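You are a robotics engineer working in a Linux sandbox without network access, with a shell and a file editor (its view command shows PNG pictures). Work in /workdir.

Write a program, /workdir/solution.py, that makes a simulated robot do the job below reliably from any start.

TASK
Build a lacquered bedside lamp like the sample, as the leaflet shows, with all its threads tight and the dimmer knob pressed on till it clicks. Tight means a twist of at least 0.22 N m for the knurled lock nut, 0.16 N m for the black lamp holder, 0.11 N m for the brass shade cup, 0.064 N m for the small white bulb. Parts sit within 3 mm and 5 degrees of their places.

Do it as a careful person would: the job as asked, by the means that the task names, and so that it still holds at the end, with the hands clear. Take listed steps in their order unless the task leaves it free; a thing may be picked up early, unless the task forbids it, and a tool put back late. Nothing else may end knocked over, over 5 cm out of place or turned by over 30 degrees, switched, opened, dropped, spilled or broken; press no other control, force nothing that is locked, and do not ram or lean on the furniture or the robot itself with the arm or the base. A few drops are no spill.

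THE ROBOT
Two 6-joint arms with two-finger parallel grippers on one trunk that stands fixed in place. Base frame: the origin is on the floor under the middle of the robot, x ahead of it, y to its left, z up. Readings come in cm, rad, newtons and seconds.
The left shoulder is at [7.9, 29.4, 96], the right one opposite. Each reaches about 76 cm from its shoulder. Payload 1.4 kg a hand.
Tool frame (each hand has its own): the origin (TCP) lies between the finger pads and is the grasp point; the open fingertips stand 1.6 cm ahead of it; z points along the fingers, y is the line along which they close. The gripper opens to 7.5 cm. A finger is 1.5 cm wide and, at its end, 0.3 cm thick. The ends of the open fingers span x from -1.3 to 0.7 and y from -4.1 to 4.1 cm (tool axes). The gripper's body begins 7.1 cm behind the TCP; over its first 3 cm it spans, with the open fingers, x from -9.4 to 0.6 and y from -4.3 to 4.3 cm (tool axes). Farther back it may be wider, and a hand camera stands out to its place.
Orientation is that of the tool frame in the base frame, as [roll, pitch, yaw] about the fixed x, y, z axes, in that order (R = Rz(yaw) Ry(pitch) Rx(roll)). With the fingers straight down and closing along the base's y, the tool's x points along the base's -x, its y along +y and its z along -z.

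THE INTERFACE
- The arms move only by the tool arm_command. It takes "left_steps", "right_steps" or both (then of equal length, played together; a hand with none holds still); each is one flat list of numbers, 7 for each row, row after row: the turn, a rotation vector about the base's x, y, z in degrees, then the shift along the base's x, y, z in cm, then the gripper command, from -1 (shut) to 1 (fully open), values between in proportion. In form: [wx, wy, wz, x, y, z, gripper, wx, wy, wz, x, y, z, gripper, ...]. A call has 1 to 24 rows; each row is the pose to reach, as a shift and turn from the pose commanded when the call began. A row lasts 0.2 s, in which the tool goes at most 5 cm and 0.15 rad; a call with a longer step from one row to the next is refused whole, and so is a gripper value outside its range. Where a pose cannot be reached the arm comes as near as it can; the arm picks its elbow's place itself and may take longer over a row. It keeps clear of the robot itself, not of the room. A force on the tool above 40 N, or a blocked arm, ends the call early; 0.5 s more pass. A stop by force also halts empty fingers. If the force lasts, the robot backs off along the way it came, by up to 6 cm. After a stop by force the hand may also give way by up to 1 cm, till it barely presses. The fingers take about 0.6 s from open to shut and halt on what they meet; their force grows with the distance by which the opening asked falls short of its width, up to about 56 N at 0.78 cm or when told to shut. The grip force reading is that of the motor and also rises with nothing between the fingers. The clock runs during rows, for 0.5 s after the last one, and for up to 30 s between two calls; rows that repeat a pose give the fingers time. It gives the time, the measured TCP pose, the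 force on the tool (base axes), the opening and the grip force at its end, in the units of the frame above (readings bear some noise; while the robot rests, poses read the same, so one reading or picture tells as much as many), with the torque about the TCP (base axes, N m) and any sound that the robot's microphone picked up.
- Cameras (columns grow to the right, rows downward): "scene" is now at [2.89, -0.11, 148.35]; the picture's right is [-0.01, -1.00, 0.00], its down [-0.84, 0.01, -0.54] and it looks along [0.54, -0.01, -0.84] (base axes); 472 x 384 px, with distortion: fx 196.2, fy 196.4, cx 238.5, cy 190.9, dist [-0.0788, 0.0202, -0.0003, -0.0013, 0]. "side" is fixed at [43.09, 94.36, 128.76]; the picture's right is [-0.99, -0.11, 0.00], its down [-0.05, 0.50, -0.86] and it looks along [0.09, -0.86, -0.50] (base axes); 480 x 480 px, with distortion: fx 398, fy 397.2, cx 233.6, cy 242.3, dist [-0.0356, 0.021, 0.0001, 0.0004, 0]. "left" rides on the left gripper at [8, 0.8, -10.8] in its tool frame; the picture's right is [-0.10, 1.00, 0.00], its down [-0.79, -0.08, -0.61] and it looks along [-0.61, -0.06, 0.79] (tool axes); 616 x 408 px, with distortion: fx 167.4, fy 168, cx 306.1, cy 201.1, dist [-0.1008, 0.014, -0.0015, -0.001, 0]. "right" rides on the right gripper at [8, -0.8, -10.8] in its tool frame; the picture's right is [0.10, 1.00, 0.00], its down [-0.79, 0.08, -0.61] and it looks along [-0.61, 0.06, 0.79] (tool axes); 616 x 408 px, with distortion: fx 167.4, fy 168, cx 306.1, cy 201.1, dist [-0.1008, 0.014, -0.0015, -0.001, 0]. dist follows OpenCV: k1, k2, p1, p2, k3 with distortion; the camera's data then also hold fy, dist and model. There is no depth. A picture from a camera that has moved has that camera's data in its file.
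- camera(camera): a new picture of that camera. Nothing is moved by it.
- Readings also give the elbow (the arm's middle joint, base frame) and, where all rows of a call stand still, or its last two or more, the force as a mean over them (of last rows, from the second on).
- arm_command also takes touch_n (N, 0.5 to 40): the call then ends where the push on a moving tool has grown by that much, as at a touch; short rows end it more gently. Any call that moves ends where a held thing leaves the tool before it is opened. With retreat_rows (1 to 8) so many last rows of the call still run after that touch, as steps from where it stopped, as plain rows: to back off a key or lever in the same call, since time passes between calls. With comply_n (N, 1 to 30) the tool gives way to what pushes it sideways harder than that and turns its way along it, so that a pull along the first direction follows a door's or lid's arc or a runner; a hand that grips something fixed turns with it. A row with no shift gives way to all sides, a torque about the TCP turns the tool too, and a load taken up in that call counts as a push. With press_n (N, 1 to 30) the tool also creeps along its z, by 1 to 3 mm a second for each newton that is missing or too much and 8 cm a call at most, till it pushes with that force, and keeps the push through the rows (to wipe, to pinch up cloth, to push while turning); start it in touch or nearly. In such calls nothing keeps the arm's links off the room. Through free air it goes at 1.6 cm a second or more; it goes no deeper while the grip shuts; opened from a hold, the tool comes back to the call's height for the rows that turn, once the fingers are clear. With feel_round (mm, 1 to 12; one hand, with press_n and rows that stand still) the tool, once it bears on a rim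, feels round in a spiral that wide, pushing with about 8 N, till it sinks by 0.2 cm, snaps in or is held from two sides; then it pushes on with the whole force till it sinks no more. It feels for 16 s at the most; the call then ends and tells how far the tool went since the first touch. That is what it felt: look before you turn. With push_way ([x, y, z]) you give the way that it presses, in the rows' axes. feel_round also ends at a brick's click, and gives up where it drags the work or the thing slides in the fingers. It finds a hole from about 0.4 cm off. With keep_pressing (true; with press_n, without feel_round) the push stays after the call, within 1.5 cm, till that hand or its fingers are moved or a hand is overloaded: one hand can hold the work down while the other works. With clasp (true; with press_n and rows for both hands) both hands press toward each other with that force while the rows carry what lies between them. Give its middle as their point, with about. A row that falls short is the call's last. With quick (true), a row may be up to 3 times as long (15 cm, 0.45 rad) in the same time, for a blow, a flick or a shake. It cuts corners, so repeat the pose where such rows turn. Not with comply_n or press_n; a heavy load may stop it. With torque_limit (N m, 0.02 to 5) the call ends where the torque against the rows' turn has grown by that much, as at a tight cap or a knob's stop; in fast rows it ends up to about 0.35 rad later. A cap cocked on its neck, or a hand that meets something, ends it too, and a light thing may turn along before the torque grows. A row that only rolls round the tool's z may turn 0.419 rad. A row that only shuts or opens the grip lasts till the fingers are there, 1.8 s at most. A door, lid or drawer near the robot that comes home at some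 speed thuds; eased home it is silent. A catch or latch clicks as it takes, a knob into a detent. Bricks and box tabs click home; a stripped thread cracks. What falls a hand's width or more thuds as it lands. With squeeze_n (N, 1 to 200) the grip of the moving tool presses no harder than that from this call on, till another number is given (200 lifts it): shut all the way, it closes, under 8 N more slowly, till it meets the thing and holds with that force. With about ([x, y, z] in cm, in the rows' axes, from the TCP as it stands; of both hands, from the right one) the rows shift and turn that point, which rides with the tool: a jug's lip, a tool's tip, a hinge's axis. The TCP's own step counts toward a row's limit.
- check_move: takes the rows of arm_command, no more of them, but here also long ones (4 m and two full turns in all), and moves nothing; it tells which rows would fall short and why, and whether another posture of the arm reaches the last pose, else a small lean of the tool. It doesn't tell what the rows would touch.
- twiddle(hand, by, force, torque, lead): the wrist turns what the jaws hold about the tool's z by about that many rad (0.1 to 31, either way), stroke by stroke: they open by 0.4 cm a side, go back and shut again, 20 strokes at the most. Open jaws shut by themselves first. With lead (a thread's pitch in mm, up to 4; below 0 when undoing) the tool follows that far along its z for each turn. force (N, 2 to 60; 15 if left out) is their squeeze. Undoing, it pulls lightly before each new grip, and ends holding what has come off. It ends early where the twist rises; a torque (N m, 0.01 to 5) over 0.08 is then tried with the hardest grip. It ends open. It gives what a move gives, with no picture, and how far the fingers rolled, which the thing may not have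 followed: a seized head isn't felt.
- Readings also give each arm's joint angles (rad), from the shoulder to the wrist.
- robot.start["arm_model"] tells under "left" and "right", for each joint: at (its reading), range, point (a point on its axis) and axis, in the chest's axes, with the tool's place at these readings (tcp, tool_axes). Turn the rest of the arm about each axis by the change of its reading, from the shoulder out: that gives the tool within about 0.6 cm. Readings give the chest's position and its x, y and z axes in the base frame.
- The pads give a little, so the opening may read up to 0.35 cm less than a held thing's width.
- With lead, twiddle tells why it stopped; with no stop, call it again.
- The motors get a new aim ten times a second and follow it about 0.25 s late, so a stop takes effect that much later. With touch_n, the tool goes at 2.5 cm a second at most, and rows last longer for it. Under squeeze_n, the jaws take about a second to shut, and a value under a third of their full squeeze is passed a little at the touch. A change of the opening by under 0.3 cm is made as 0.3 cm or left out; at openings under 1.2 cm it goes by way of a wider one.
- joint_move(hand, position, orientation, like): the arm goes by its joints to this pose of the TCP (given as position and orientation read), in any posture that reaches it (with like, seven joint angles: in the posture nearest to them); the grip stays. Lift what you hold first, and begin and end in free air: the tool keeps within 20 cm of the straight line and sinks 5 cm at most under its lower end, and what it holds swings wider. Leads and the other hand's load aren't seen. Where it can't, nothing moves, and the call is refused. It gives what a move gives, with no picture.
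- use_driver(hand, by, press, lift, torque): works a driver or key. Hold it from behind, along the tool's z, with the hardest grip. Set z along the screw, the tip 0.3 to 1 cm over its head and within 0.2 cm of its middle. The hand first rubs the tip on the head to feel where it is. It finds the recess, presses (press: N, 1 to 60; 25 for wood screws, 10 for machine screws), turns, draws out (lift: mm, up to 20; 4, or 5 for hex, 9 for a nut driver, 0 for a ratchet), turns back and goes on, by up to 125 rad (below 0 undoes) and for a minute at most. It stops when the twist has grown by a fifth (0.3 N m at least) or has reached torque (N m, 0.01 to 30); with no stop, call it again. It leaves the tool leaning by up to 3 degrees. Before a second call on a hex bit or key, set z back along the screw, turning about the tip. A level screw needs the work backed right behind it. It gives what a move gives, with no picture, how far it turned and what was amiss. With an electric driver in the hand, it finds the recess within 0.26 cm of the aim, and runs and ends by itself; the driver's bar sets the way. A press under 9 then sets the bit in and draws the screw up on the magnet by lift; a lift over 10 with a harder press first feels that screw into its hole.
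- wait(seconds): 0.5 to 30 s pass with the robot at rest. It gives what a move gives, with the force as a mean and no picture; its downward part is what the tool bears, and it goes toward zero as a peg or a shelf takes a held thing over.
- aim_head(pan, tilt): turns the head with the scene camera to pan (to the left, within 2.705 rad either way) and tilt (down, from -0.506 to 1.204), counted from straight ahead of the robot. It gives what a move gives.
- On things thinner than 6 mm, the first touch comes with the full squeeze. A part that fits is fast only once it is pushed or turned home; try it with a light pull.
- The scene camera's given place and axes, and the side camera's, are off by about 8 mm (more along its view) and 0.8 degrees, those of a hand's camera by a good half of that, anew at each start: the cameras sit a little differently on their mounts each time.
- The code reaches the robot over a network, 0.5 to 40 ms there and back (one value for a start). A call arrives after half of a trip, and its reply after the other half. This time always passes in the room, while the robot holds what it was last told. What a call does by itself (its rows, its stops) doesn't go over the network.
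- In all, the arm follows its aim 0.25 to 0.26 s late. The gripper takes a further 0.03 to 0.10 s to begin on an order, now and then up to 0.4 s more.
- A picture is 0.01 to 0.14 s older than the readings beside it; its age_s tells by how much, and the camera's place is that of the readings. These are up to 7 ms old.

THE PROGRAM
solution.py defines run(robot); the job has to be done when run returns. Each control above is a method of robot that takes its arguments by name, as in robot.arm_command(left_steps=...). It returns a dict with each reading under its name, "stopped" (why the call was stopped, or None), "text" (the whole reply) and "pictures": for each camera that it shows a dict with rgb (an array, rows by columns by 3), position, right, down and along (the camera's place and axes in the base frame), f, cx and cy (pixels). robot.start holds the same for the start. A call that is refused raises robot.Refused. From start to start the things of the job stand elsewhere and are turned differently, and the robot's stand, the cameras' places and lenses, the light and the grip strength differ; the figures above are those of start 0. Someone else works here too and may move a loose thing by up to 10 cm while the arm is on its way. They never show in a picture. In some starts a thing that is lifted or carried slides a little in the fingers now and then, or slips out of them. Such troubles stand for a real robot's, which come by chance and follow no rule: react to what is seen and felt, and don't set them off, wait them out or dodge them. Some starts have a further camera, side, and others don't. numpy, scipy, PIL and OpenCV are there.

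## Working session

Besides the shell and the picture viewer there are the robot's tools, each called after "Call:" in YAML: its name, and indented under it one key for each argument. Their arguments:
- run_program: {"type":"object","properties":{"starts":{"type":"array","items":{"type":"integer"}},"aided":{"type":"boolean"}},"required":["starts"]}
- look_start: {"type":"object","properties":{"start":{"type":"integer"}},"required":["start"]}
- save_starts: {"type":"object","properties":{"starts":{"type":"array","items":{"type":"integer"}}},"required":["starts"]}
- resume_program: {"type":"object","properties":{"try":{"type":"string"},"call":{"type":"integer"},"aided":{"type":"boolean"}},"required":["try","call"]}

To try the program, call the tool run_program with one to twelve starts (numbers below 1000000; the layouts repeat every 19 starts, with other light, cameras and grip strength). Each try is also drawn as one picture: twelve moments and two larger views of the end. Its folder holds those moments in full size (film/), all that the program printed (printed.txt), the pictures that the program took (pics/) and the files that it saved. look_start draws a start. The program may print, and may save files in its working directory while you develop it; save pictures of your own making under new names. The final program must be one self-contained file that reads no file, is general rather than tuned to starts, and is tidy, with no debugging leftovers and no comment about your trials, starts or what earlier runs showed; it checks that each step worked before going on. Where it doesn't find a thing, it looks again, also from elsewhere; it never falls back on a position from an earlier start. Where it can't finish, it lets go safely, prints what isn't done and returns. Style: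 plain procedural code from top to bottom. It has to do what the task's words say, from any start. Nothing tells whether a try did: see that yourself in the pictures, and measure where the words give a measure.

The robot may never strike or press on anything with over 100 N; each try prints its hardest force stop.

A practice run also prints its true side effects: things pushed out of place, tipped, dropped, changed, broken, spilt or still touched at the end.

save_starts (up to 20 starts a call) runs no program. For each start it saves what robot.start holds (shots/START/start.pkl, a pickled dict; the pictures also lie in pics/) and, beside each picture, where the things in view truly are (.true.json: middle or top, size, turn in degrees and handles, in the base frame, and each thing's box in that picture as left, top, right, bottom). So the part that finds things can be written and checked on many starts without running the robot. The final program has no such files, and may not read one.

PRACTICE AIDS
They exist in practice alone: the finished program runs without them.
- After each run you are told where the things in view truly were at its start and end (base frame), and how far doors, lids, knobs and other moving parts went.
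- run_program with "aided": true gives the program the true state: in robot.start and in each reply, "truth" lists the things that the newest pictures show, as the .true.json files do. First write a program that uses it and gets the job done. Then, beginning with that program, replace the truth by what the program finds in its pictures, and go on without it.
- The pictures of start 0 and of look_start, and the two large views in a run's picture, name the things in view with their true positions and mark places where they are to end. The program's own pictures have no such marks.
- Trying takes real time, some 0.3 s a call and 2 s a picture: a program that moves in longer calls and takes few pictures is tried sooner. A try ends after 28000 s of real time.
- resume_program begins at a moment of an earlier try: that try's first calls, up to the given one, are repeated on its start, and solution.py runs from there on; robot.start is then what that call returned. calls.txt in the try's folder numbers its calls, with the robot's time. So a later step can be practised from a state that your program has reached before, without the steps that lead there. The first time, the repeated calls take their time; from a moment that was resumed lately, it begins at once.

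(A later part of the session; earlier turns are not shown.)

View /workdir/v/all0.png

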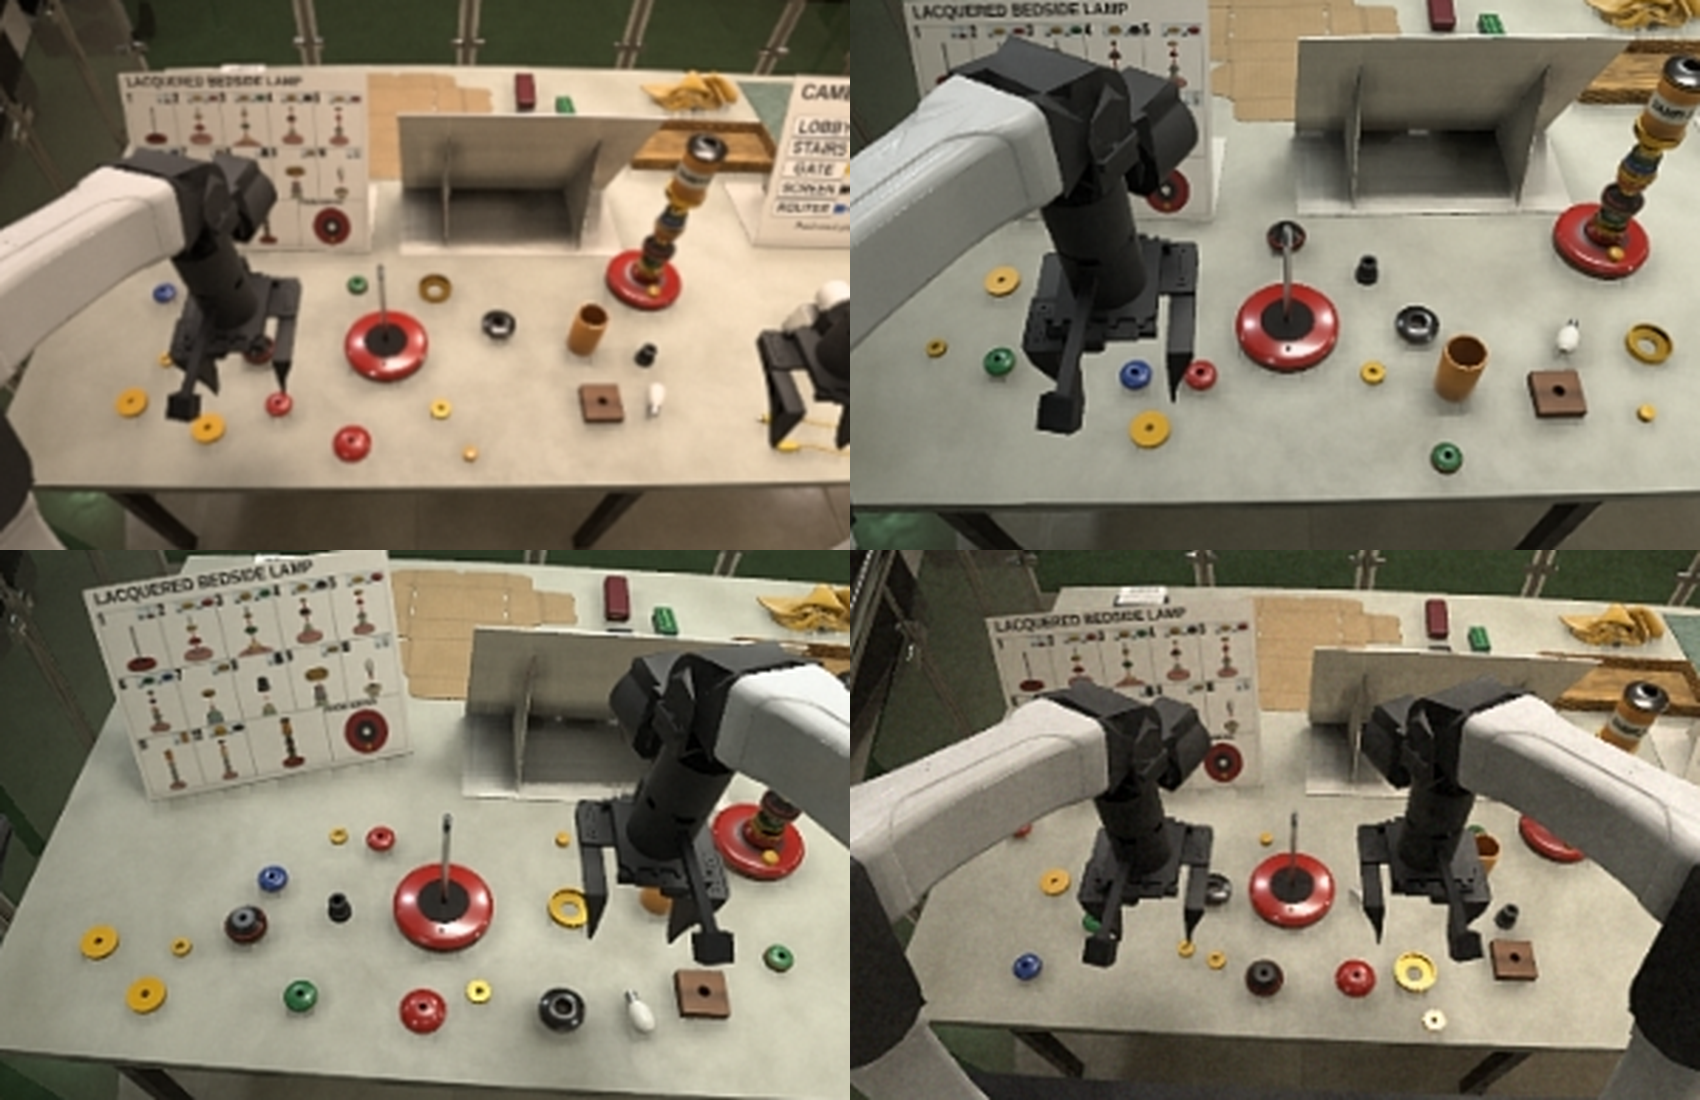

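View /workdir/v/all4.png

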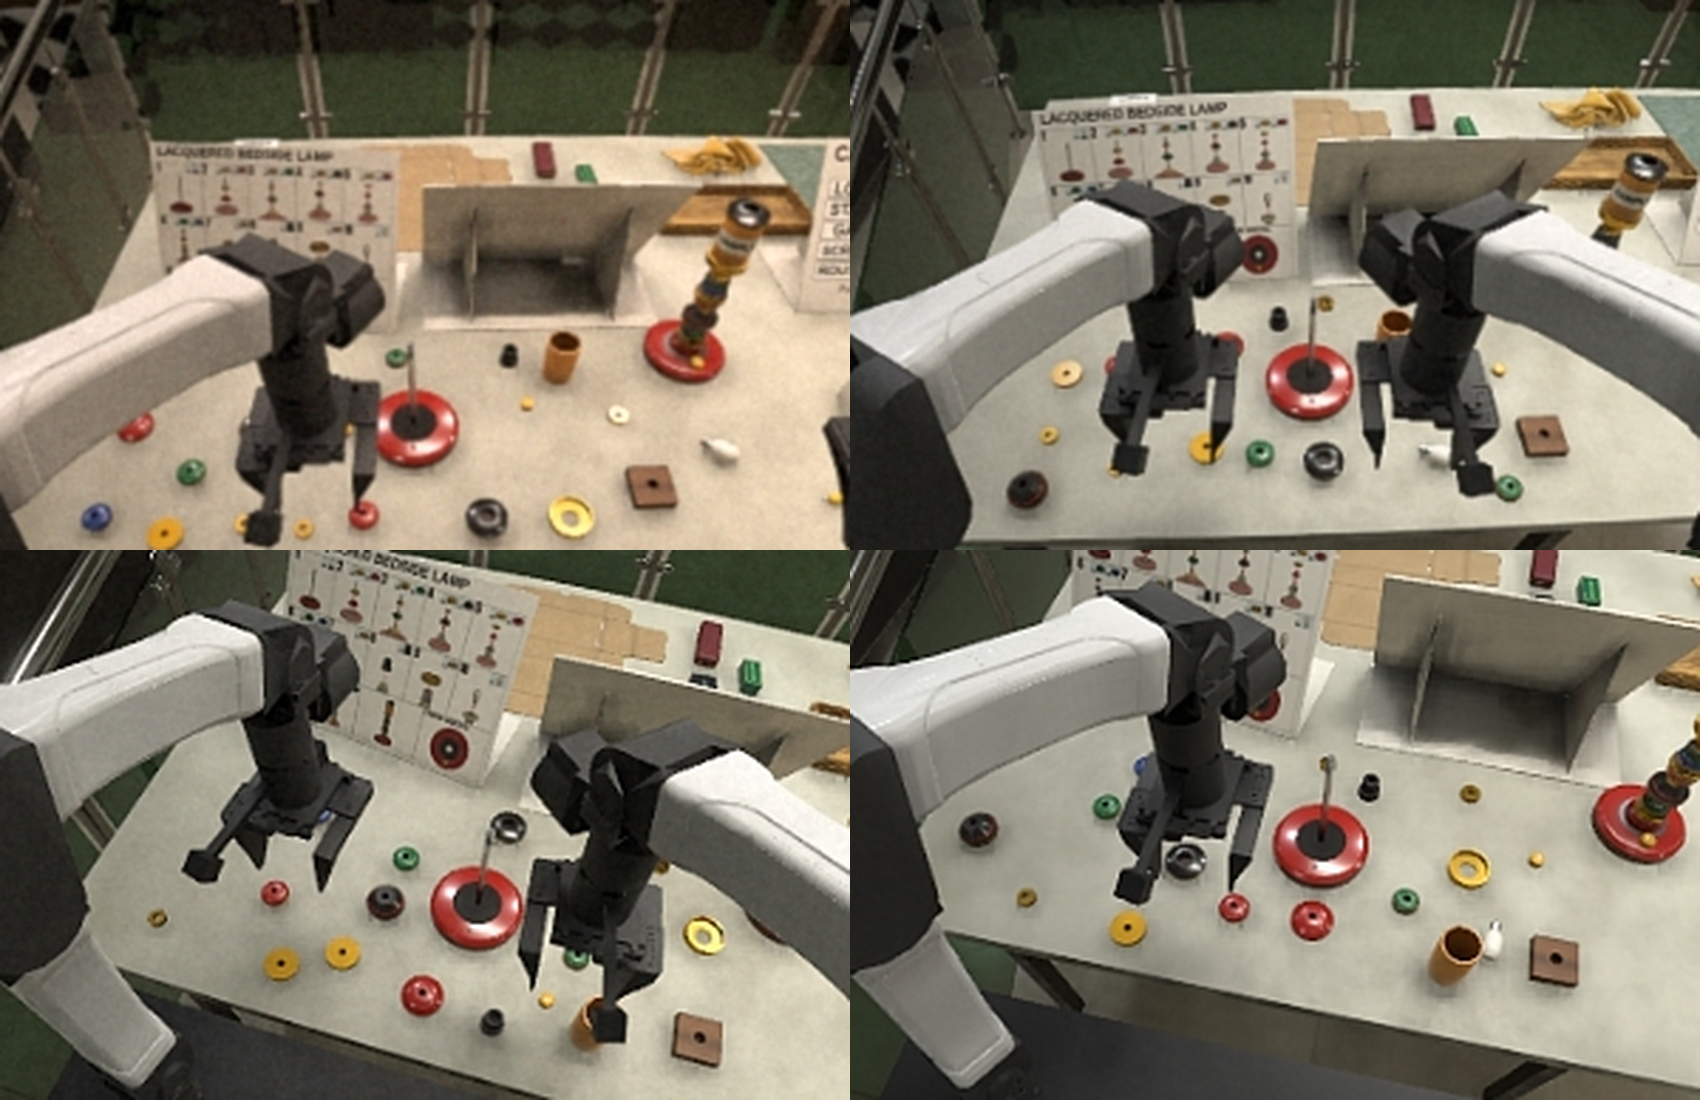

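View /workdir/v/all8.png

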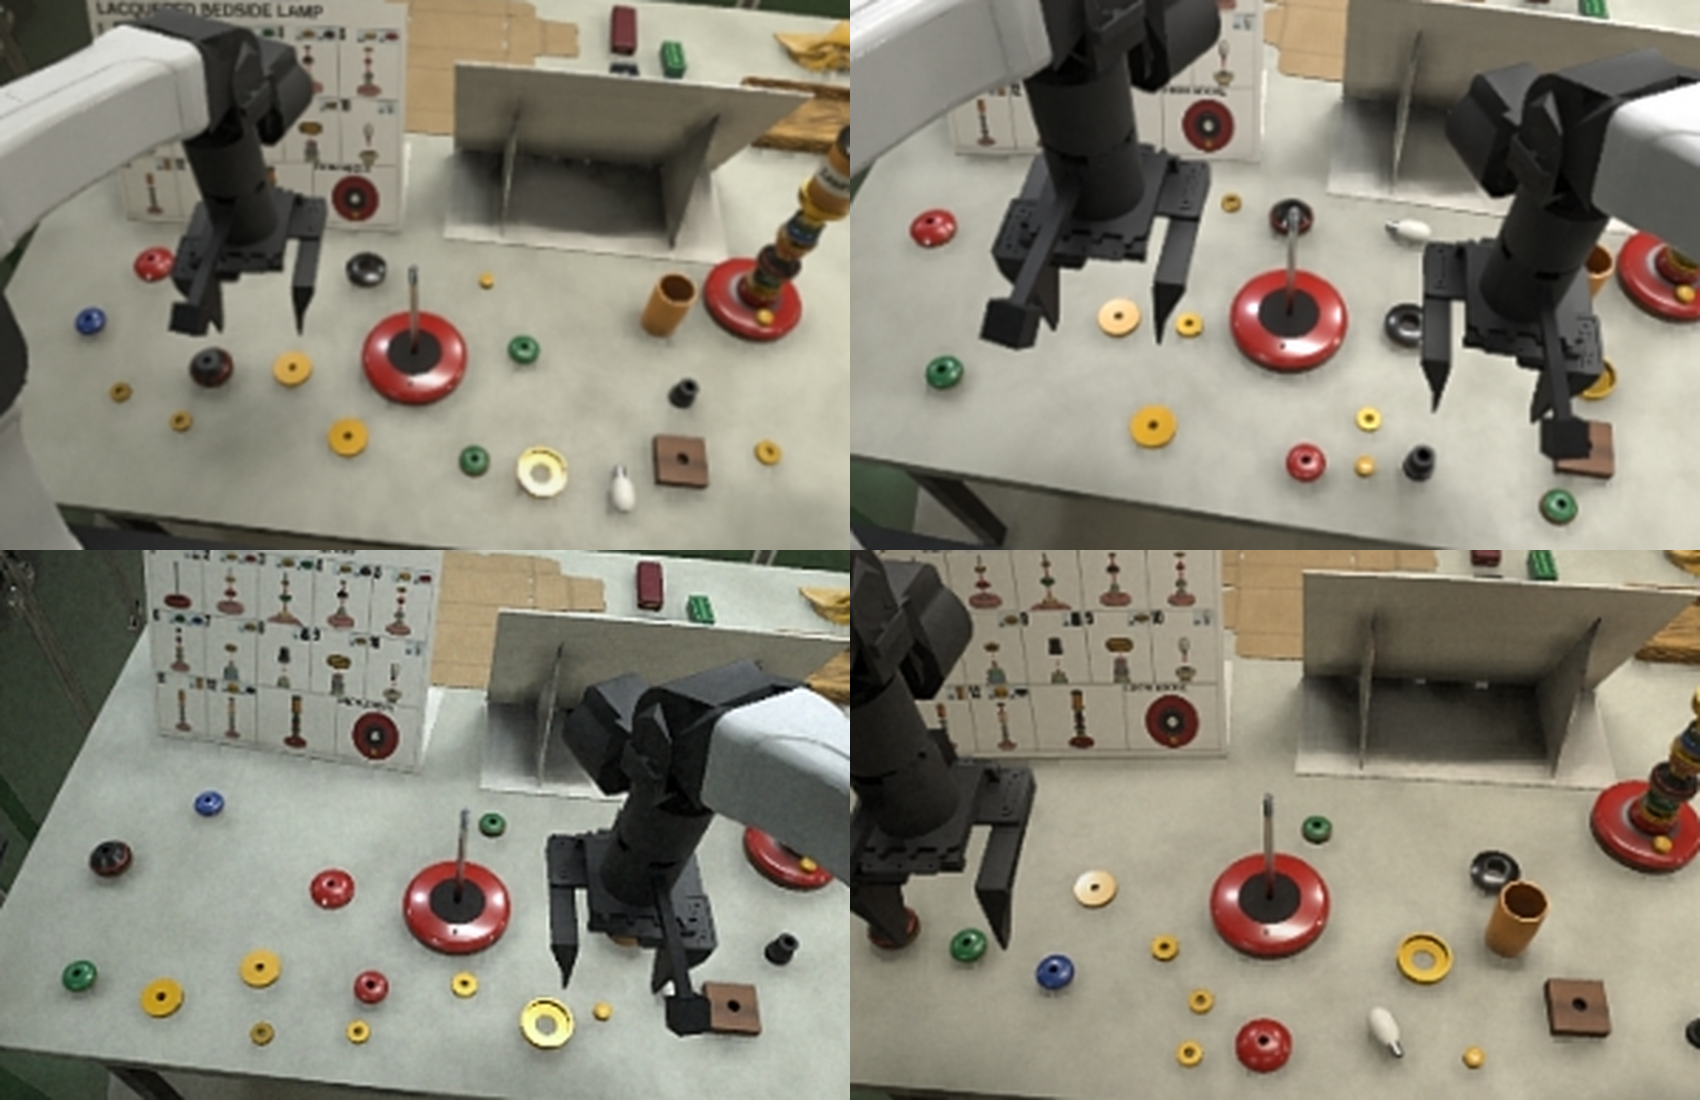

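View /workdir/v/all12.png

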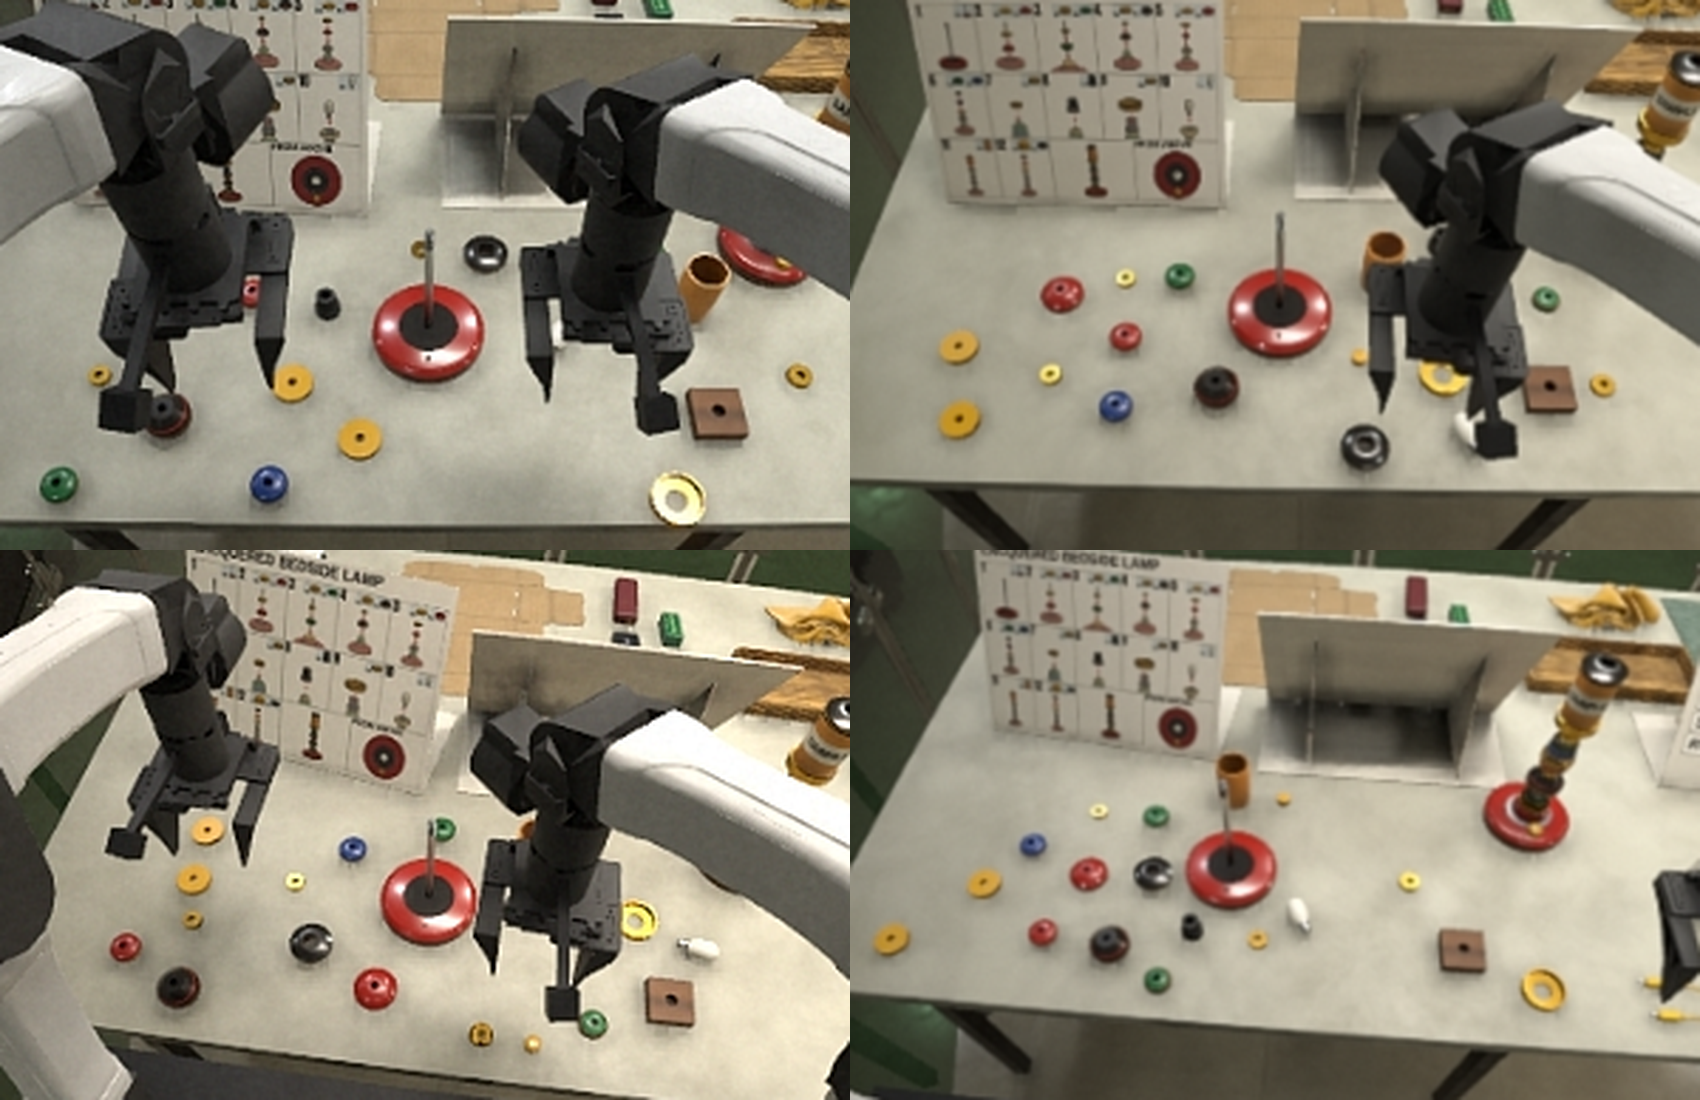

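```bash
cd /workdir; python3 - <<'E'
import json,glob,pickle
import numpy as np
names=set()
for s in range(19):
    th={}
    for f in glob.glob(f'/workdir/shots/{s}/pics/*.true.json'):
        for t in json.load(open(f))['things']:
            th[(t['name'],tuple(t['centre']))]=t
            names.add(t['name'])
    d=pickle.load(open(f'shots/{s}/start.pkl','rb'))
    C=np.array([k[1] for k in th])
    print(s,len(th),'x',C[:,0].min(),C[:,0].max(),'y',C[:,1].min(),C[:,1].max(),'z',min(t['foot_top_z'][0] for t in th.values() if 'bulb' not in t['name']),d['left_position'],d['right_position'],d['chest position'],d['head pan, tilt'],d['scene']['f'],d['left']['f'],d['right']['f'], d['side']['position'])
print(names)
E
```

```text
Traceback (most recent call last):
  File "<stdin>", line 12, in <module>
KeyError: 'scene'
```

```bash
cd /workdir; python3 - <<'E'
import json,glob,pickle
import numpy as np
names=set()
for s in range(19):
    th={}
    for f in glob.glob(f'/workdir/shots/{s}/pics/*.true.json'):
        for t in json.load(open(f))['things']:
            th[(t['name'],tuple(t['centre']))]=t
            names.add(t['name'])
    d=pickle.load(open(f'shots/{s}/start.pkl','rb'))
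    C=np.array([k[1] for k in th]); p=d['pictures']
    print(s,len(th),'x',C[:,0].min(),C[:,0].max(),'y',C[:,1].min(),C[:,1].max(),'z',min(t['foot_top_z'][0] for t in th.values() if 'bulb' not in t['name']),d['left_position'],d['right_position'],d['chest position'],d['head pan, tilt'],p['scene']['f'],p['left']['f'],p['right']['f'], p['scene']['position'])
print(names)
for s in range(6):
    d=pickle.load(open(f'shots/{s}/start.pkl','rb'))
    from scipy.spatial.transform import Rotation as Ro
    for h in ('left','right'):
        R=Ro.from_euler('xyz',d[h+'_orientation']).as_matrix(); p=d['pictures'][h]
        print(s,h,np.round(R.T@(p['position']-d[h+'_position']),2),np.round(R.T@p['along'],3),np.round(R.T@p['right'],3),p['f'],p['cx'],p['cy'],p['dist'],p['rgb'].shape)
E
```

```text
0 16 x 37.6 68.5 y -37.5 44.6 z 74.0 [34.61, 19.4, 96.41] [27.64, -43.63, 96.1] [0.0, 0.02, 96.01] [-0.014, 1.005] 196.2 167.4 167.4 [ 2.8900e+00 -1.1000e-01  1.4835e+02]
1 16 x 35.8 70.7 y -47.8 47.3 z 74.0 [30.19, 13.73, 101.28] [27.31, -44.88, 99.75] [0.0, 0.0, 96.01] [-0.005, 1.026] 242.8 167.4 167.4 [ 2.750e+00 -3.000e-02  1.482e+02]
2 16 x 34.5 61.7 y -45.2 45.7 z 74.0 [27.72, 44.12, 99.32] [34.93, -18.23, 96.52] [0.01, -0.01, 96.01] [0.065, 1.035] 225.4 167.4 167.4 [  2.67   0.47 148.14]
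3 16 x 29.2 62.9 y -33.6 47.6 z 74.0 [29.99, 14.81, 96.4] [30.89, -12.75, 96.46] [0.0, 0.01, 95.99] [0.051, 1.044] 197.3 167.4 167.4 [  2.64   0.37 148.02]
4 16 x 38.4 69.4 y -45.4 44.1 z 74.0 [31.8, 9.36, 96.57] [26.02, -46.83, 96.22] [0.01, 0.03, 95.98] [-0.012, 0.876] 207.3 167.4 167.4 [ 3.7600e+00 -9.0000e-02  1.4938e+02]
5 16 x 36.3 71.5 y -31.7 35.2 z 74.0 [31.77, 9.69, 96.61] [30.46, -13.36, 96.45] [0.0, -0.0, 96.0] [-0.035, 0.937] 204.9 167.4 167.4 [  3.35  -0.28 148.88]
6 16 x 28.3 61.4 y -28.6 49.8 z 74.0 [31.22, 24.44, 96.36] [26.4, -6.21, 96.54] [-0.0, -0.01, 95.99] [0.283, 1.082] 201.4 167.4 167.4 [  2.05   1.94 147.81]
7 16 x 31.7 65.5 y -20.1 54.7 z 74.0 [29.77, 15.4, 96.43] [27.28, -44.52, 101.02] [0.0, -0.0, 96.0] [0.206, 1.122] 216.6 167.4 167.4 [  1.88   1.35 147.54]
8 16 x 29.7 59.4 y -39.9 49.5 z 74.0 [34.88, 18.38, 96.45] [28.52, -42.58, 96.2] [-0.01, -0.0, 96.02] [0.106, 1.07] 228.6 167.4 167.4 [  2.38   0.74 147.89]
9 16 x 32.1 67.1 y -29.7 51.7 z 74.0 [29.45, 15.73, 102.75] [30.78, -12.46, 96.51] [-0.01, -0.01, 96.01] [0.15, 1.049] 261.2 167.4 167.4 [  2.5    1.08 148.04]
10 16 x 30.8 64.3 y -41.0 46.8 z 74.0 [26.0, 46.29, 96.03] [30.38, -13.43, 96.48] [-0.02, -0.0, 96.0] [0.106, 1.019] 236.0 167.4 167.4 [  2.75   0.78 148.25]
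11 16 x 31.6 62.7 y -41.8 49.7 z 74.0 [29.13, 26.52, 101.47] [29.61, -40.61, 96.34] [-0.0, 0.01, 96.0] [0.073, 1.026] 267.0 167.4 167.4 [  2.72   0.54 148.2 ]
12 16 x 28.6 63.5 y -45.1 40.7 z 74.0 [28.93, 16.6, 101.54] [30.42, -13.31, 96.48] [0.01, 0.01, 96.01] [0.005, 1.051] 253.5 167.4 167.4 [2.5600e+00 3.0000e-02 1.4803e+02]
13 16 x 35.8 67.1 y -40.9 41.5 z 74.0 [27.07, 44.93, 96.18] [30.4, -13.48, 96.45] [0.01, -0.0, 95.99] [0.033, 1.037] 246.1 167.4 167.4 [  2.84   0.25 147.82]
14 16 x 26.6 57.7 y -32.8 45.5 z 74.0 [35.86, 27.76, 96.5] [26.39, -6.1, 96.59] [0.0, 0.0, 95.99] [0.127, 1.086] 209.8 167.4 167.4 [  2.24   0.88 147.77]
15 16 x 36.3 69.9 y -34.3 57.3 z 74.0 [26.41, 57.86, 96.47] [29.3, -40.82, 96.18] [-0.02, 0.02, 95.99] [0.077, 1.025] 211.0 167.4 167.4 [  2.73   0.57 148.21]
16 16 x 30.7 66.6 y -40.2 46.8 z 74.0 [29.55, 15.33, 101.98] [31.84, -10.09, 96.51] [0.01, 0.02, 96.01] [0.038, 1.033] 206.7 167.4 167.4 [  2.68   0.28 148.15]
17 16 x 34.2 63.0 y -52.7 32.0 z 74.0 [27.98, 43.49, 96.04] [30.38, -14.19, 102.08] [-0.01, 0.0, 96.0] [0.019, 0.916] 217.6 167.4 167.4 [  3.5    0.16 149.04]
18 16 x 32.8 64.2 y -29.8 49.4 z 74.0 [28.07, 18.24, 99.67] [26.84, -4.42, 96.52] [-0.01, -0.0, 96.0] [0.211, 1.042] 238.7 167.4 167.4 [  2.47   1.52 148.1 ]
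{'small white bulb', 'knurled lock nut', 'black lamp holder', 'brass shade cup', 'blue bead', 'green neck', 'red cone', 'black shade crown', 'red bead', 'green bead', 'black vase', 'yellow disc', 'brass spacer', 'amber lamp shade'}
0 left [  8.01   0.81 -10.83] [-0.609 -0.063  0.79 ] [-0.099  0.995  0.002] 167.4 306.1 201.1 [-0.1008  0.014  -0.0015 -0.001   0.    ] (408, 616, 3)
0 right [  7.95  -0.78 -10.82] [-0.609  0.058  0.791] [0.096 0.995 0.001] 167.4 306.1 201.1 [-0.1008  0.014  -0.0015 -0.001   0.    ] (408, 616, 3)
1 left [  8.01   0.81 -10.82] [-0.61  -0.059  0.791] [-0.098  0.995 -0.001] 167.4 306.1 201.1 [-0.1008  0.014  -0.0015 -0.001   0.    ] (408, 616, 3)
1 right [  7.97  -0.72 -10.83] [-0.61   0.059  0.791] [0.097 0.995 0.001] 167.4 306.1 201.1 [-0.1008  0.014  -0.0015 -0.001   0.    ] (408, 616, 3)
2 left [  8.     0.77 -10.83] [-0.608 -0.059  0.792] [-0.096  0.995 -0.   ] 167.4 306.1 201.1 [-0.1008  0.014  -0.0015 -0.001   0.    ] (408, 616, 3)
2 right [  7.99  -0.76 -10.8 ] [-0.608  0.06   0.791] [0.098 0.995 0.   ] 167.4 306.1 201.1 [-0.1008  0.014  -0.0015 -0.001   0.    ] (408, 616, 3)
3 left [  8.     0.82 -10.83] [-0.609 -0.059  0.791] [-0.096  0.995  0.001] 167.4 306.1 201.1 [-0.1008  0.014  -0.0015 -0.001   0.    ] (408, 616, 3)
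3 right [  7.94  -0.75 -10.84] [-0.609  0.06   0.791] [0.098 0.995 0.001] 167.4 306.1 201.1 [-0.1008  0.014  -0.0015 -0.001   0.    ] (408, 616, 3)
4 left [  7.97   0.78 -10.81] [-0.61 -0.06  0.79] [-0.099  0.995 -0.001] 167.4 306.1 201.1 [-0.1008  0.014  -0.0015 -0.001   0.    ] (408, 616, 3)
4 right [  7.98  -0.73 -10.85] [-0.611  0.059  0.789] [0.097 0.995 0.001] 167.4 306.1 201.1 [-0.1008  0.014  -0.0015 -0.001   0.    ] (408, 616, 3)
5 left [  8.01   0.81 -10.78] [-0.609 -0.058  0.791] [-0.095  0.995  0.   ] 167.4 306.1 201.1 [-0.1008  0.014  -0.0015 -0.001   0.    ] (408, 616, 3)
5 right [  7.96  -0.74 -10.82] [-0.609  0.061  0.791] [ 0.098  0.995 -0.002] 167.4 306.1 201.1 [-0.1008  0.014  -0.0015 -0.001   0.    ] (408, 616, 3)
```

```bash
cd /workdir; mkdir -p dev; cat > dev/camlib.py <<'E'
import numpy as np, cv2, json, pickle
def load(path):
    c=json.load(open(path.replace('.png','.json')))
    for k in ('position','right','down','along','dist'): c[k]=np.array(c[k],float)
    c['rgb']=cv2.imread(path)[:,:,::-1].copy()
    return c
def project(c,P):
    P=np.atleast_2d(P)-c['position']
    z=P@c['along']; x=P@c['right']/z; y=P@c['down']/z
    k1,k2,p1,p2,k3=c['dist']; r2=x*x+y*y; g=1+k1*r2+k2*r2*r2+k3*r2**3
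    xd=x*g+2*p1*x*y+p2*(r2+2*x*x); yd=y*g+p1*(r2+2*y*y)+2*p2*x*y
    return np.c_[c['f']*xd+c['cx'],c['fy']*yd+c['cy']]
def ray(c,uv):
    uv=np.atleast_2d(np.array(uv,float))
    K=np.array([[c['f'],0,c['cx']],[0,c['fy'],c['cy']],[0,0,1]])
    n=cv2.undistortPointsIter(uv.reshape(-1,1,2),K,c['dist'],None,None,(3,50,1e-9)).reshape(-1,2)
    d=n[:,:1]*c['right']+n[:,1:]*c['down']+c['along']
    return d/np.linalg.norm(d,axis=1,keepdims=True)
def onz(c,uv,z):
    d=ray(c,uv); t=(z-c['position'][2])/d[:,2]
    return c['position']+d*t[:,None]
def tri(cs,uvs):
    A=np.zeros((3,3));b=np.zeros(3)
    for c,uv in zip(cs,uvs):
        d=ray(c,uv)[0];M=np.eye(3)-np.outer(d,d);A+=M;b+=M@c['position']
    return np.linalg.solve(A,b)
E
python3 - <<'E'
import sys; sys.path.insert(0,'dev')
from camlib import *
sc=load('shots/0/pics/000_scene.png'); sd=load('shots/0/pics/000_side.png')
def T(a,b): return np.round(tri([sc,sd],[np.array(a)/3-.33,np.array(b)/3-.33]),1)
print('leaflet top right',T((660,258),(195,462)))
print('leaflet bot right',T((662,446),(414,762)))
print('leaflet bot left',onz(sd,np.array((165,1132))/3,74))
print('rod top',T((673,463),(668,547)))
print('rod foot',T((678,538),(670,727)))
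print('sample top',T((1015,335),(594,303)))
print('sample knob',T((961,488),(637,530)))
print('block hole',T((908,604),(808,590)))
print('knob',T((768,660),(885,690)))
print('red cone',T((643,648),(870,790)))
print('stand top l',T((693,302),(368,440)))
print('stand top r',T((972,305),(490,343)))
print('stand foot',T((693,449),(443,724)))
E
```

```text
leaflet top right [92.5  7.4 99.4]
leaflet bot right [77.5  8.4 73.2]
leaflet bot left [[78.91005431 50.58956273 74.        ]]
rod top [55.2  4.7 92.8]
rod foot [55.2  4.9 76.2]
sample top [ 68.8 -40.1 102.8]
sample knob [ 65.  -40.9  76.4]
block hole [ 44.  -28.4  75.1]
knob [36.  -7.7 74.1]
red cone [37.9  9.6 73.9]
stand top l [80.   2.1 99.8]
stand top r [ 80.8 -38.9  98.8]
stand foot [76.4  2.9 73.8]
```

```bash
cd /workdir; cat > dev/base.py <<'E'
import numpy as np, cv2, pickle
from scipy.spatial.transform import Rotation as Rot
DOWN = np.array([[-1.,0,0],[0,1,0],[0,0,-1]])
S = {}
def Rz(a): return Rot.from_euler('z',a,degrees=True).as_matrix()
def Ry(a): return Rot.from_euler('y',a,degrees=True).as_matrix()
def Rx(a): return Rot.from_euler('x',a,degrees=True).as_matrix()
def pose(r,h): return np.array(r[h+'_position'],float), Rot.from_euler('xyz',r[h+'_orientation']).as_matrix()
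def init(robot):
    S['robot']=robot; S['r']=robot.start; S['log']=[]
    for h in ('left','right'):
        p,R=pose(robot.start,h); S[h]=dict(p=p,R=R,g=1.0)
def note(r,tag=''):
    S['r']=r
    S['log'].append((tag,{k:v for k,v in r.items()}))
def go(h,p=None,R=None,g=None,v=4.0,hold=0,**kw):
    c=S[h]; p=c['p'] if p is None else np.array(p,float); R=c['R'] if R is None else R; g=c['g'] if g is None else g
    w=Rot.from_matrix(R@c['R'].T).as_rotvec(); d=p-c['p']
    n=max(1,int(np.ceil(max(np.linalg.norm(d)/v,np.linalg.norm(w)/0.14))))
    fr=list(np.arange(1,n+1)/n)+[1.0]*hold; f0=0
    while fr:
        part,fr=fr[:24],fr[24:]
        rows=[]
        for f in part: rows+=[*np.degrees(w*(f-f0)),*(d*(f-f0)),g]
        r=S['robot'].arm_command(**{h+'_steps':[float(x) for x in rows]},**kw); f0=part[-1]
        note(r,'go '+h)
        if r['stopped']: break
    c.update(p=p,R=R,g=g)
    return r
def cam(c):
    r=S['robot'].camera(camera=c); note(r,'cam '+c); return r['pictures'][c]
def show(h,tag=''):
    p,R=pose(S['r'],h); c=S[h]
    print(tag,h,'t',S['r']['t'],'cmd',np.round(c['p'],2),'err',np.round(p-c['p'],2),'rot',np.round(np.degrees(Rot.from_matrix(R@c['R'].T).as_rotvec()),2),'F',S['r'][h+'_force'],'T',S['r'][h+'_wrist_torque'],'w',S['r'][h+'_width'],S['r'][h+'_gripper_force'],S['r']['stopped'])
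def dump():
    pickle.dump(S['log'],open('log.pkl','wb'))
E
cat dev/base.py > solution.py; cat >> solution.py <<'E'
def run(robot):
    init(robot)
    r=go('left',[45,28,104],Ry(-20)@DOWN); print(r['text']); print(r.keys(), r['pictures'].keys())
    for p in ([60,38,100],[66,38,98],[66,20,98],[62,20,86],[62,38,86]):
        go('left',p,Ry(-45)@DOWN); show('left'); r=robot.camera(camera='left')
    print(r['text'],r.keys())
    go('left',[45,38,104],DOWN); show('left')
    go('right',[45,-40,104],Ry(-30)@DOWN); show('right')
    for p in ([55,-40,104],[57,-40,94],[56,-40,88]):
        go('right',p,Ry(-55)@DOWN); show('right'); cam('right')
    go('right',[45,-40,104],DOWN); show('right')
    go('left',[50,5,104],DOWN); show('left'); cam('left')
    go('left',[55,5,99],DOWN); show('left'); cam('left'); cam('scene'); cam('side')
    go('left',[55,5,104],DOWN); show('left')
    go('left',[45,5,104],Ry(-40)@DOWN); show('left')
    go('left',[47,5,90],Ry(-40)@DOWN); show('left'); cam('left')
    go('left',[47,5,82],Ry(-10)@DOWN); show('left'); cam('left')
    dump()
E
```

```text
(no output)
```

Call:
run_program:
  starts: [0]
  aided: true

```text
start 0: the program ran to its end; ended at 25 s after 32 calls; force stops 0; side effects: none; picture: runs/002_start0/film.png
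truly, at the start (base frame, cm): red cone middle [37.6, 9.6, 74.9], turned 43.0 degrees; yellow disc middle [44.5, 44.5, 74.4], turned -46.0 degrees; green bead middle [68.5, 36.2, 74.9], turned -47.0 degrees; brass spacer middle [56.9, 34.2, 74.4], turned 66.0 degrees; black vase middle [54.0, 25.7, 75.6], turned -28.0 degrees; brass spacer middle [52.7, 41.0, 74.4], turned 56.0 degrees; red bead middle [44.0, 21.2, 74.9], turned -10.0 degrees; yellow disc middle [40.2, 31.5, 74.4], turned -21.0 degrees; blue bead middle [66.5, 44.6, 74.9], turned -105.0 degrees; green neck middle [68.5, 10.5, 74.7], turned 16.0 degrees; amber lamp shade middle [55.9, -27.6, 77.9], turned -107.0 degrees; black shade crown middle [59.2, -13.8, 75.0], turned 63.0 degrees; knurled lock nut middle [43.4, -3.7, 74.4], turned 81.0 degrees; black lamp holder middle [52.7, -37.5, 75.7], turned 28.0 degrees; brass shade cup middle [67.4, -3.2, 74.7], turned -7.0 degrees; small white bulb middle [44.3, -37.1, 75.3], turned -118.0 degrees
truly, at the end (base frame, cm): red cone middle [37.6, 9.6, 74.9], turned 43.0 degrees; yellow disc middle [44.5, 44.5, 74.4], turned -46.0 degrees; green bead middle [68.5, 36.2, 74.9], turned -47.0 degrees; brass spacer middle [56.9, 34.2, 74.4], turned 66.0 degrees; black vase middle [54.0, 25.7, 75.6], turned -28.0 degrees; brass spacer middle [52.7, 41.0, 74.4], turned 56.0 degrees; red bead middle [44.0, 21.2, 74.9], turned -10.0 degrees; yellow disc middle [40.2, 31.5, 74.4], turned -21.0 degrees; blue bead middle [66.5, 44.6, 74.9], turned -105.0 degrees; green neck middle [68.5, 10.5, 74.7], turned 16.0 degrees; amber lamp shade middle [55.9, -27.6, 77.9], turned -107.0 degrees; black shade crown middle [59.2, -13.8, 75.0], turned 63.0 degrees;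 knurled lock nut middle [43.4, -3.7, 74.4], turned 81.0 degrees; black lamp holder middle [52.7, -37.5, 75.7], turned 28.0 degrees; brass shade cup middle [67.4, -3.2, 74.7], turned -7.0 degrees; small white bulb middle [44.3, -37.1, 75.3], turned -118.0 degrees
'chest position', 'chest axes', 'head pan, tilt', 'truth', 'pictures']) dict_keys([])
 left t 3.0 cmd [ 60.  38. 100.] err [-1.25 -0.17  0.26] rot [0.04 2.32 1.24] F [-0.6, 0.1, 0.8] T [-0.04, 0.15, 0.05] w 7.5 0.0 None
 left t 4.2 cmd [66. 38. 98.] err [0.1  0.39 1.08] rot [ 0.5  -1.81  0.2 ] F [-10.0, 0.0, -2.2] T [0.01, -0.1, 0.01] w 7.5 0.1 None
 left t 5.8 cmd [66. 20. 98.] err [ 0.16 -0.36  1.28] rot [-0.38 -1.98 -2.28] F [-11.2, 1.7, -3.6] T [0.08, -0.08, -0.07] w 7.5 0.1 None
 left t 7.2 cmd [62. 20. 86.] err [-0.94  0.44 -1.49] rot [ 0.91  3.97 -0.6 ] F [5.8, 0.2, -1.6] T [0.03, 0.07, -0.11] w 7.5 0.1 None
 left t 8.8 cmd [62. 38. 86.] err [-0.68  0.16 -1.05] rot [0.2  1.52 2.26] F [-4.8, 0.3, -1.9] T [-0.08, -0.03, 0.08] w 7.5 0.0 None
taken dict_keys(['stopped', 'text', 'taken', 'truth', 'pictures'])
 left t 10.6 cmd [ 45.  38. 104.] err [ 4.91 -0.4  -3.2 ] rot [ -0.29 -13.98   0.17] F [-7.9, -1.2, -3.7] T [-0.07, -0.1, 0.05] w 7.5 0.1 None
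 right t 12.2 cmd [ 45. -40. 104.] err [-1.26 -0.12 -0.19] rot [-0.69  1.81  0.51] F [-5.2, 2.0, -2.4] T [-0.08, 0.09, 0.02] w 7.5 0.0 None
 right t 13.5 cmd [ 55. -40. 104.] err [-1.21 -0.33  0.22] rot [-0.71  2.28 -0.35] F [-0.1, -0.9, 2.0] T [-0.04, 0.1, -0.02] w 7.5 0.0 None
 right t 14.7 cmd [ 57. -40.  94.] err [-0.83 -0.21  0.22] rot [-0.06  2.12  0.02] F [0.1, -0.9, 2.1] T [0.0, 0.07, 0.02] w 7.5 0.0 None
 right t 15.7 cmd [ 56. -40.  88.] err [-0.66  0.    0.02] rot [ 0.06  2.29 -0.02] F [0.0, -0.5, 0.2] T [-0.02, 0.08, 0.01] w 7.5 0.1 None
 right t 17.5 cmd [ 45. -40. 104.] err [ 3.43 -0.29 -2.43] rot [ -0.41 -14.89  -0.76] F [-7.8, 1.3, -3.0] T [0.04, -0.08, 0.02] w 7.5 0.1 None
 left t 18.6 cmd [ 50.   5. 104.] err [-0.22 23.02 -3.9 ] rot [ -1.04 -10.82  -1.66] F [-9.6, 0.0, -4.5] T [0.01, -0.03, -0.09] w 7.5 0.0 None
 left t 19.6 cmd [55.  5. 99.] err [-2.32 22.77 -2.79] rot [-0.59 -9.91 -1.16] F [-7.3, -0.1, -2.1] T [-0.03, 0.01, -0.08] w 7.5 0.1 None
 left t 20.5 cmd [ 55.   5. 104.] err [-1.81 22.74 -6.86] rot [ -0.72 -12.03  -1.18] F [-7.6, -0.3, -1.7] T [-0.06, -0.03, -0.09] w 7.5 0.0 None
 left t 22.3 cmd [ 45.   5. 104.] err [-2.07 23.37 -7.72] rot [-0.06 -9.1  -0.62] F [5.2, 1.6, 1.4] T [0.01, 0.13, -0.06] w 7.5 0.0 None
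 left t 23.6 cmd [47.  5. 90.] err [-2.91 23.32 -7.87] rot [ 0.11 -7.61 -0.46] F [0.1, 0.7, 1.3] T [0.0, 0.1, -0.04] w 7.5 0.1 None
 left t 25.0 cmd [47.  5. 82.] err [-1.   23.26 -6.73] rot [  0.73 -14.7   -0.74] F [-4.0, -1.2, 0.6] T [0.09, -0.06, -0.04] w 7.5 0.0 None
```

```bash
cd /workdir; ls runs/002_start0 runs/002_start0/*/; cat runs/002_start0/calls.txt | cut -c1-200 | head -40; head -30 runs/002_start0/printed.txt; python3 - <<'E'
import pickle
L=pickle.load(open('/workdir/runs/002_start0/log.pkl','rb'))
for t,r in L:
    if t.startswith('go'):
        print([l for l in r['text'].split('\n') if not l.startswith(('left_','right_','chest','head','t:'))], r['left_joint angles'] if 'left' in t else r['right_joint angles'])
E
```

```text
runs/002_start0:
calls.txt
film
film.png
log.pkl
pics
printed.txt
solution.py

runs/002_start0/film/:
00_0s.png
01_6s.png
02_6s.png
03_12s.png
04_12s.png
05_17s.png
06_17s.png
07_20s.png
08_20s.png
09_25s.png
10_25s.png
11_25s.png

runs/002_start0/pics/:
000_left.json
000_left.png
000_right.json
000_right.png
000_scene.json
000_scene.png
000_side.json
000_side.png
003_left.json
003_left.png
005_left.json
005_left.png
008_left.json
008_left.png
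010_left.json
010_left.png
012_left.json
012_left.png
017_right.json
017_right.png
019_right.json
019_right.png
021_right.json
021_right.png
025_left.json
025_left.png
027_left.json
027_left.png
028_scene.json
028_scene.png
029_side.json
029_side.png
033_left.json
033_left.png
036_left.json
036_left.png
1 1.5 s arm_command
2 3.0 s arm_command
3 3.1 s camera
4 4.2 s arm_command
5 4.3 s camera
6 5.8 s arm_command
7 5.8 s camera
8 7.2 s arm_command
9 7.2 s camera
10 8.8 s arm_command
11 8.8 s camera
12 10.6 s arm_command
13 12.2 s arm_command
14 13.5 s arm_command
15 13.5 s camera
16 14.7 s arm_command
17 14.7 s camera
18 15.7 s arm_command
19 15.7 s camera
20 17.5 s arm_command
21 18.6 s arm_command
22 18.7 s camera
23 19.6 s arm_command
24 19.7 s camera
25 19.7 s camera
26 19.8 s camera
27 20.5 s arm_command
28 22.3 s arm_command
29 23.6 s arm_command
30 23.7 s camera
31 25.0 s arm_command
32 25.1 s camera
t: 1.5
left_position: [44.22, 27.89, 104.06]
left_orientation: [-3.14, 0.337, -3.122]
left_force: [-6.4, -0.3, -4.2]
left_wrist_torque: [-0.01, 0.06, 0.05]
left_width: 7.5
left_gripper_force: 0.1
left_joint angles: [0.058, 0.321, 0.0, 1.203, 1.283, 1.593, 0.072]
left_elbow: [16.31, 29.41, 121.11]
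right_position: [27.64, -43.62, 96.1]
right_orientation: [-3.14, -0.019, 3.134]
right_force: [0.3, 0.1, -0.6]
right_wrist_torque: [-0.02, 0.01, 0.0]
right_width: 7.5
right_gripper_force: 0.0
right_joint angles: [-0.478, 0.101, 0.0, 1.799, 1.257, 1.58, -0.471]
right_elbow: [10.08, -32.11, 122.3]
left joints allow a turn about the tool's z of: [2.094, -2.094]
chest position: [0.0, 0.02, 96.01]
chest axes: [[1.0, 0.0, 0.0], [0.0, 1.0, 0.0], [0.0, 0.0, 1.0]]
head pan, tilt: [-0.014, 1.005]
dict_keys(['stopped', 'text', 't', 'left_position', 'left_orientation', 'left_force', 'left_wrist_torque', 'left_width', 'left_gripper_force', 'left_joint angles', 'left_elbow', 'right_position', 'right_orientation', 'right_force', 'right_wrist_torque', 'right_width', 'right_gripper_force', 'right_joint angles', 'right_elbow', "left joints allow a turn about the tool's z of", 'chest position', 'chest axes', 'head pan, tilt', 'truth', 'pictures']) dict_keys([])
 left t 3.0 cmd [ 60.  38. 100.] err [-1.25 -0.17  0.26] rot [0.04 2.32 1.24] F [-0.6, 0.1, 0.8] T [-0.04, 0.15, 0.05] w 7.5 0.0 None
 left t 4.2 cmd [66. 38. 98.] err [0.1  0.39 1.08] rot [ 0.5  -1.81  0.2 ] F [-10.0, 0.0, -2.2] T [0.01, -0.1, 0.01] w 7.5 0.1 None
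 left t 5.8 cmd [66. 20. 98.] err [ 0.16 -0.36  1.28] rot [-0.38 -1.98 -2.28] F [-11.2, 1.7, -3.6] T [0.08, -0.08, -0.07] w 7.5 0.1 None
 left t 7.2 cmd [62. 20. 86.] err [-0.94  0.44 -1.49] rot [ 0.91  3.97 -0.6 ] F [5.8, 0.2, -1.6] T [0.03, 0.07, -0.11] w 7.5 0.1 None
 left t 8.8 cmd [62. 38. 86.] err [-0.68  0.16 -1.05] rot [0.2  1.52 2.26] F [-4.8, 0.3, -1.9] T [-0.08, -0.03, 0.08] w 7.5 0.0 None
taken dict_keys(['stopped', 'text', 'taken', 'truth', 'pictures'])
 left t 10.6 cmd [ 45.  38. 104.] err [ 4.91 -0.4  -3.2 ] rot [ -0.29 -13.98   0.17] F [-7.9, -1.2, -3.7] T [-0.07, -0.1, 0.05] w 7.5 0.1 None
 right t 12.2 cmd [ 45. -40. 104.] err [-1.26 -0.12 -0.19] rot [-0.69  1.81  0.51] F [-5.2, 2.0, -2.4] T [-0.08, 0.09, 0.02] w 7.5 0.0 None
["left joints allow a turn about the tool's z of: [2.094, -2.094]"] [0.058, 0.321, 0.0, 1.203, 1.283, 1.593, 0.072]
["left joints allow a turn about the tool's z of: [1.92, -2.094]"] [-0.169, 0.525, 0.0, 1.203, 0.674, 1.473, -0.108]
["left joints allow a turn about the tool's z of: [1.92, -2.094]"] [-0.161, 0.833, 0.0, 0.778, 0.717, 1.463, -0.113]
["left joints allow a turn about the tool's z of: [2.269, -1.92]"] [0.192, 0.86, 0.0, 0.723, 0.745, 1.679, 0.11]
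["left joints allow a turn about the tool's z of: [2.269, -1.92]"] [0.202, 0.764, 0.0, 1.431, 0.241, 1.707, 0.134]
["left joints allow a turn about the tool's z of: [1.92, -2.094]"] [-0.164, 0.73, 0.0, 1.499, 0.157, 1.487, -0.094]
['left hand out of reach, approached as far as the arm can: row 6 (row 6: joint 4 at its end (1 is at the shoulder); short by 2.0 cm and 0.07 rad)', "left joints allow a turn about the tool's z of: [1.92, -2.269]"] [-0.173, 0.737, 0.0, 0.682, 1.482, 1.525, -0.164]
["right joints allow a turn about the tool's z of: [2.443, -1.745]"] [-0.286, 0.195, 0.0, 1.405, 1.063, 1.443, -0.267]
["right joints allow a turn about the tool's z of: [2.269, -1.92]"] [-0.265, 0.211, 0.0, 1.578, 0.449, 1.374, -0.169]
["right joints allow a turn about the tool's z of: [2.269, -1.92]"] [-0.251, 0.358, 0.0, 1.794, 0.082, 1.37, -0.155]
["right joints allow a turn about the tool's z of: [2.269, -1.92]"] [-0.253, 0.435, 0.0, 1.955, -0.15, 1.37, -0.155]
['right hand out of reach, approached as far as the arm can: row 6 (row 6: joint 4 at its end (1 is at the shoulder); short by 0.7 cm and 0.035 rad)', "right joints allow a turn about the tool's z of: [2.269, -1.745]"] [-0.236, 0.661, 0.0, 0.778, 1.445, 1.518, -0.216]
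['left hand out of reach, approached as far as the arm can: row 3 (row 3: joint 4 at its end (1 is at the shoulder); short by 1.3 cm and 0.0 rad)', "left joints allow a turn about the tool's z of: [2.094, -2.094]"] [0.038, 0.763, 0.0, 0.665, 1.525, 1.557, 0.01]
['left hand out of reach, approached as far as the arm can: row 2 (row 2: joint 4 at its end (1 is at the shoulder); short by 2.4 cm and 0.0 rad)', "left joints allow a turn about the tool's z of: [2.094, -2.094]"] [0.044, 0.948, 0.0, 0.487, 1.532, 1.566, 0.024]
['left hand out of reach, approached as far as the arm can: row 1 (row 1: joint 4 at its end (1 is at the shoulder); short by 2.2 cm and 0.0 rad)', "left joints allow a turn about the tool's z of: [2.094, -2.094]"] [0.044, 0.948, 0.0, 0.449, 1.536, 1.566, 0.024]
["left joints allow a turn about the tool's z of: [2.094, -2.094]"] [0.056, -0.176, 0.0, 2.255, 0.208, 1.606, 0.03]
["left joints allow a turn about the tool's z of: [2.094, -2.094]"] [0.056, 0.234, 0.0, 2.499, -0.421, 1.607, 0.031]
["left joints allow a turn about the tool's z of: [2.094, -2.094]"] [0.052, 0.609, 0.0, 2.04, 0.063, 1.6, 0.031]
```

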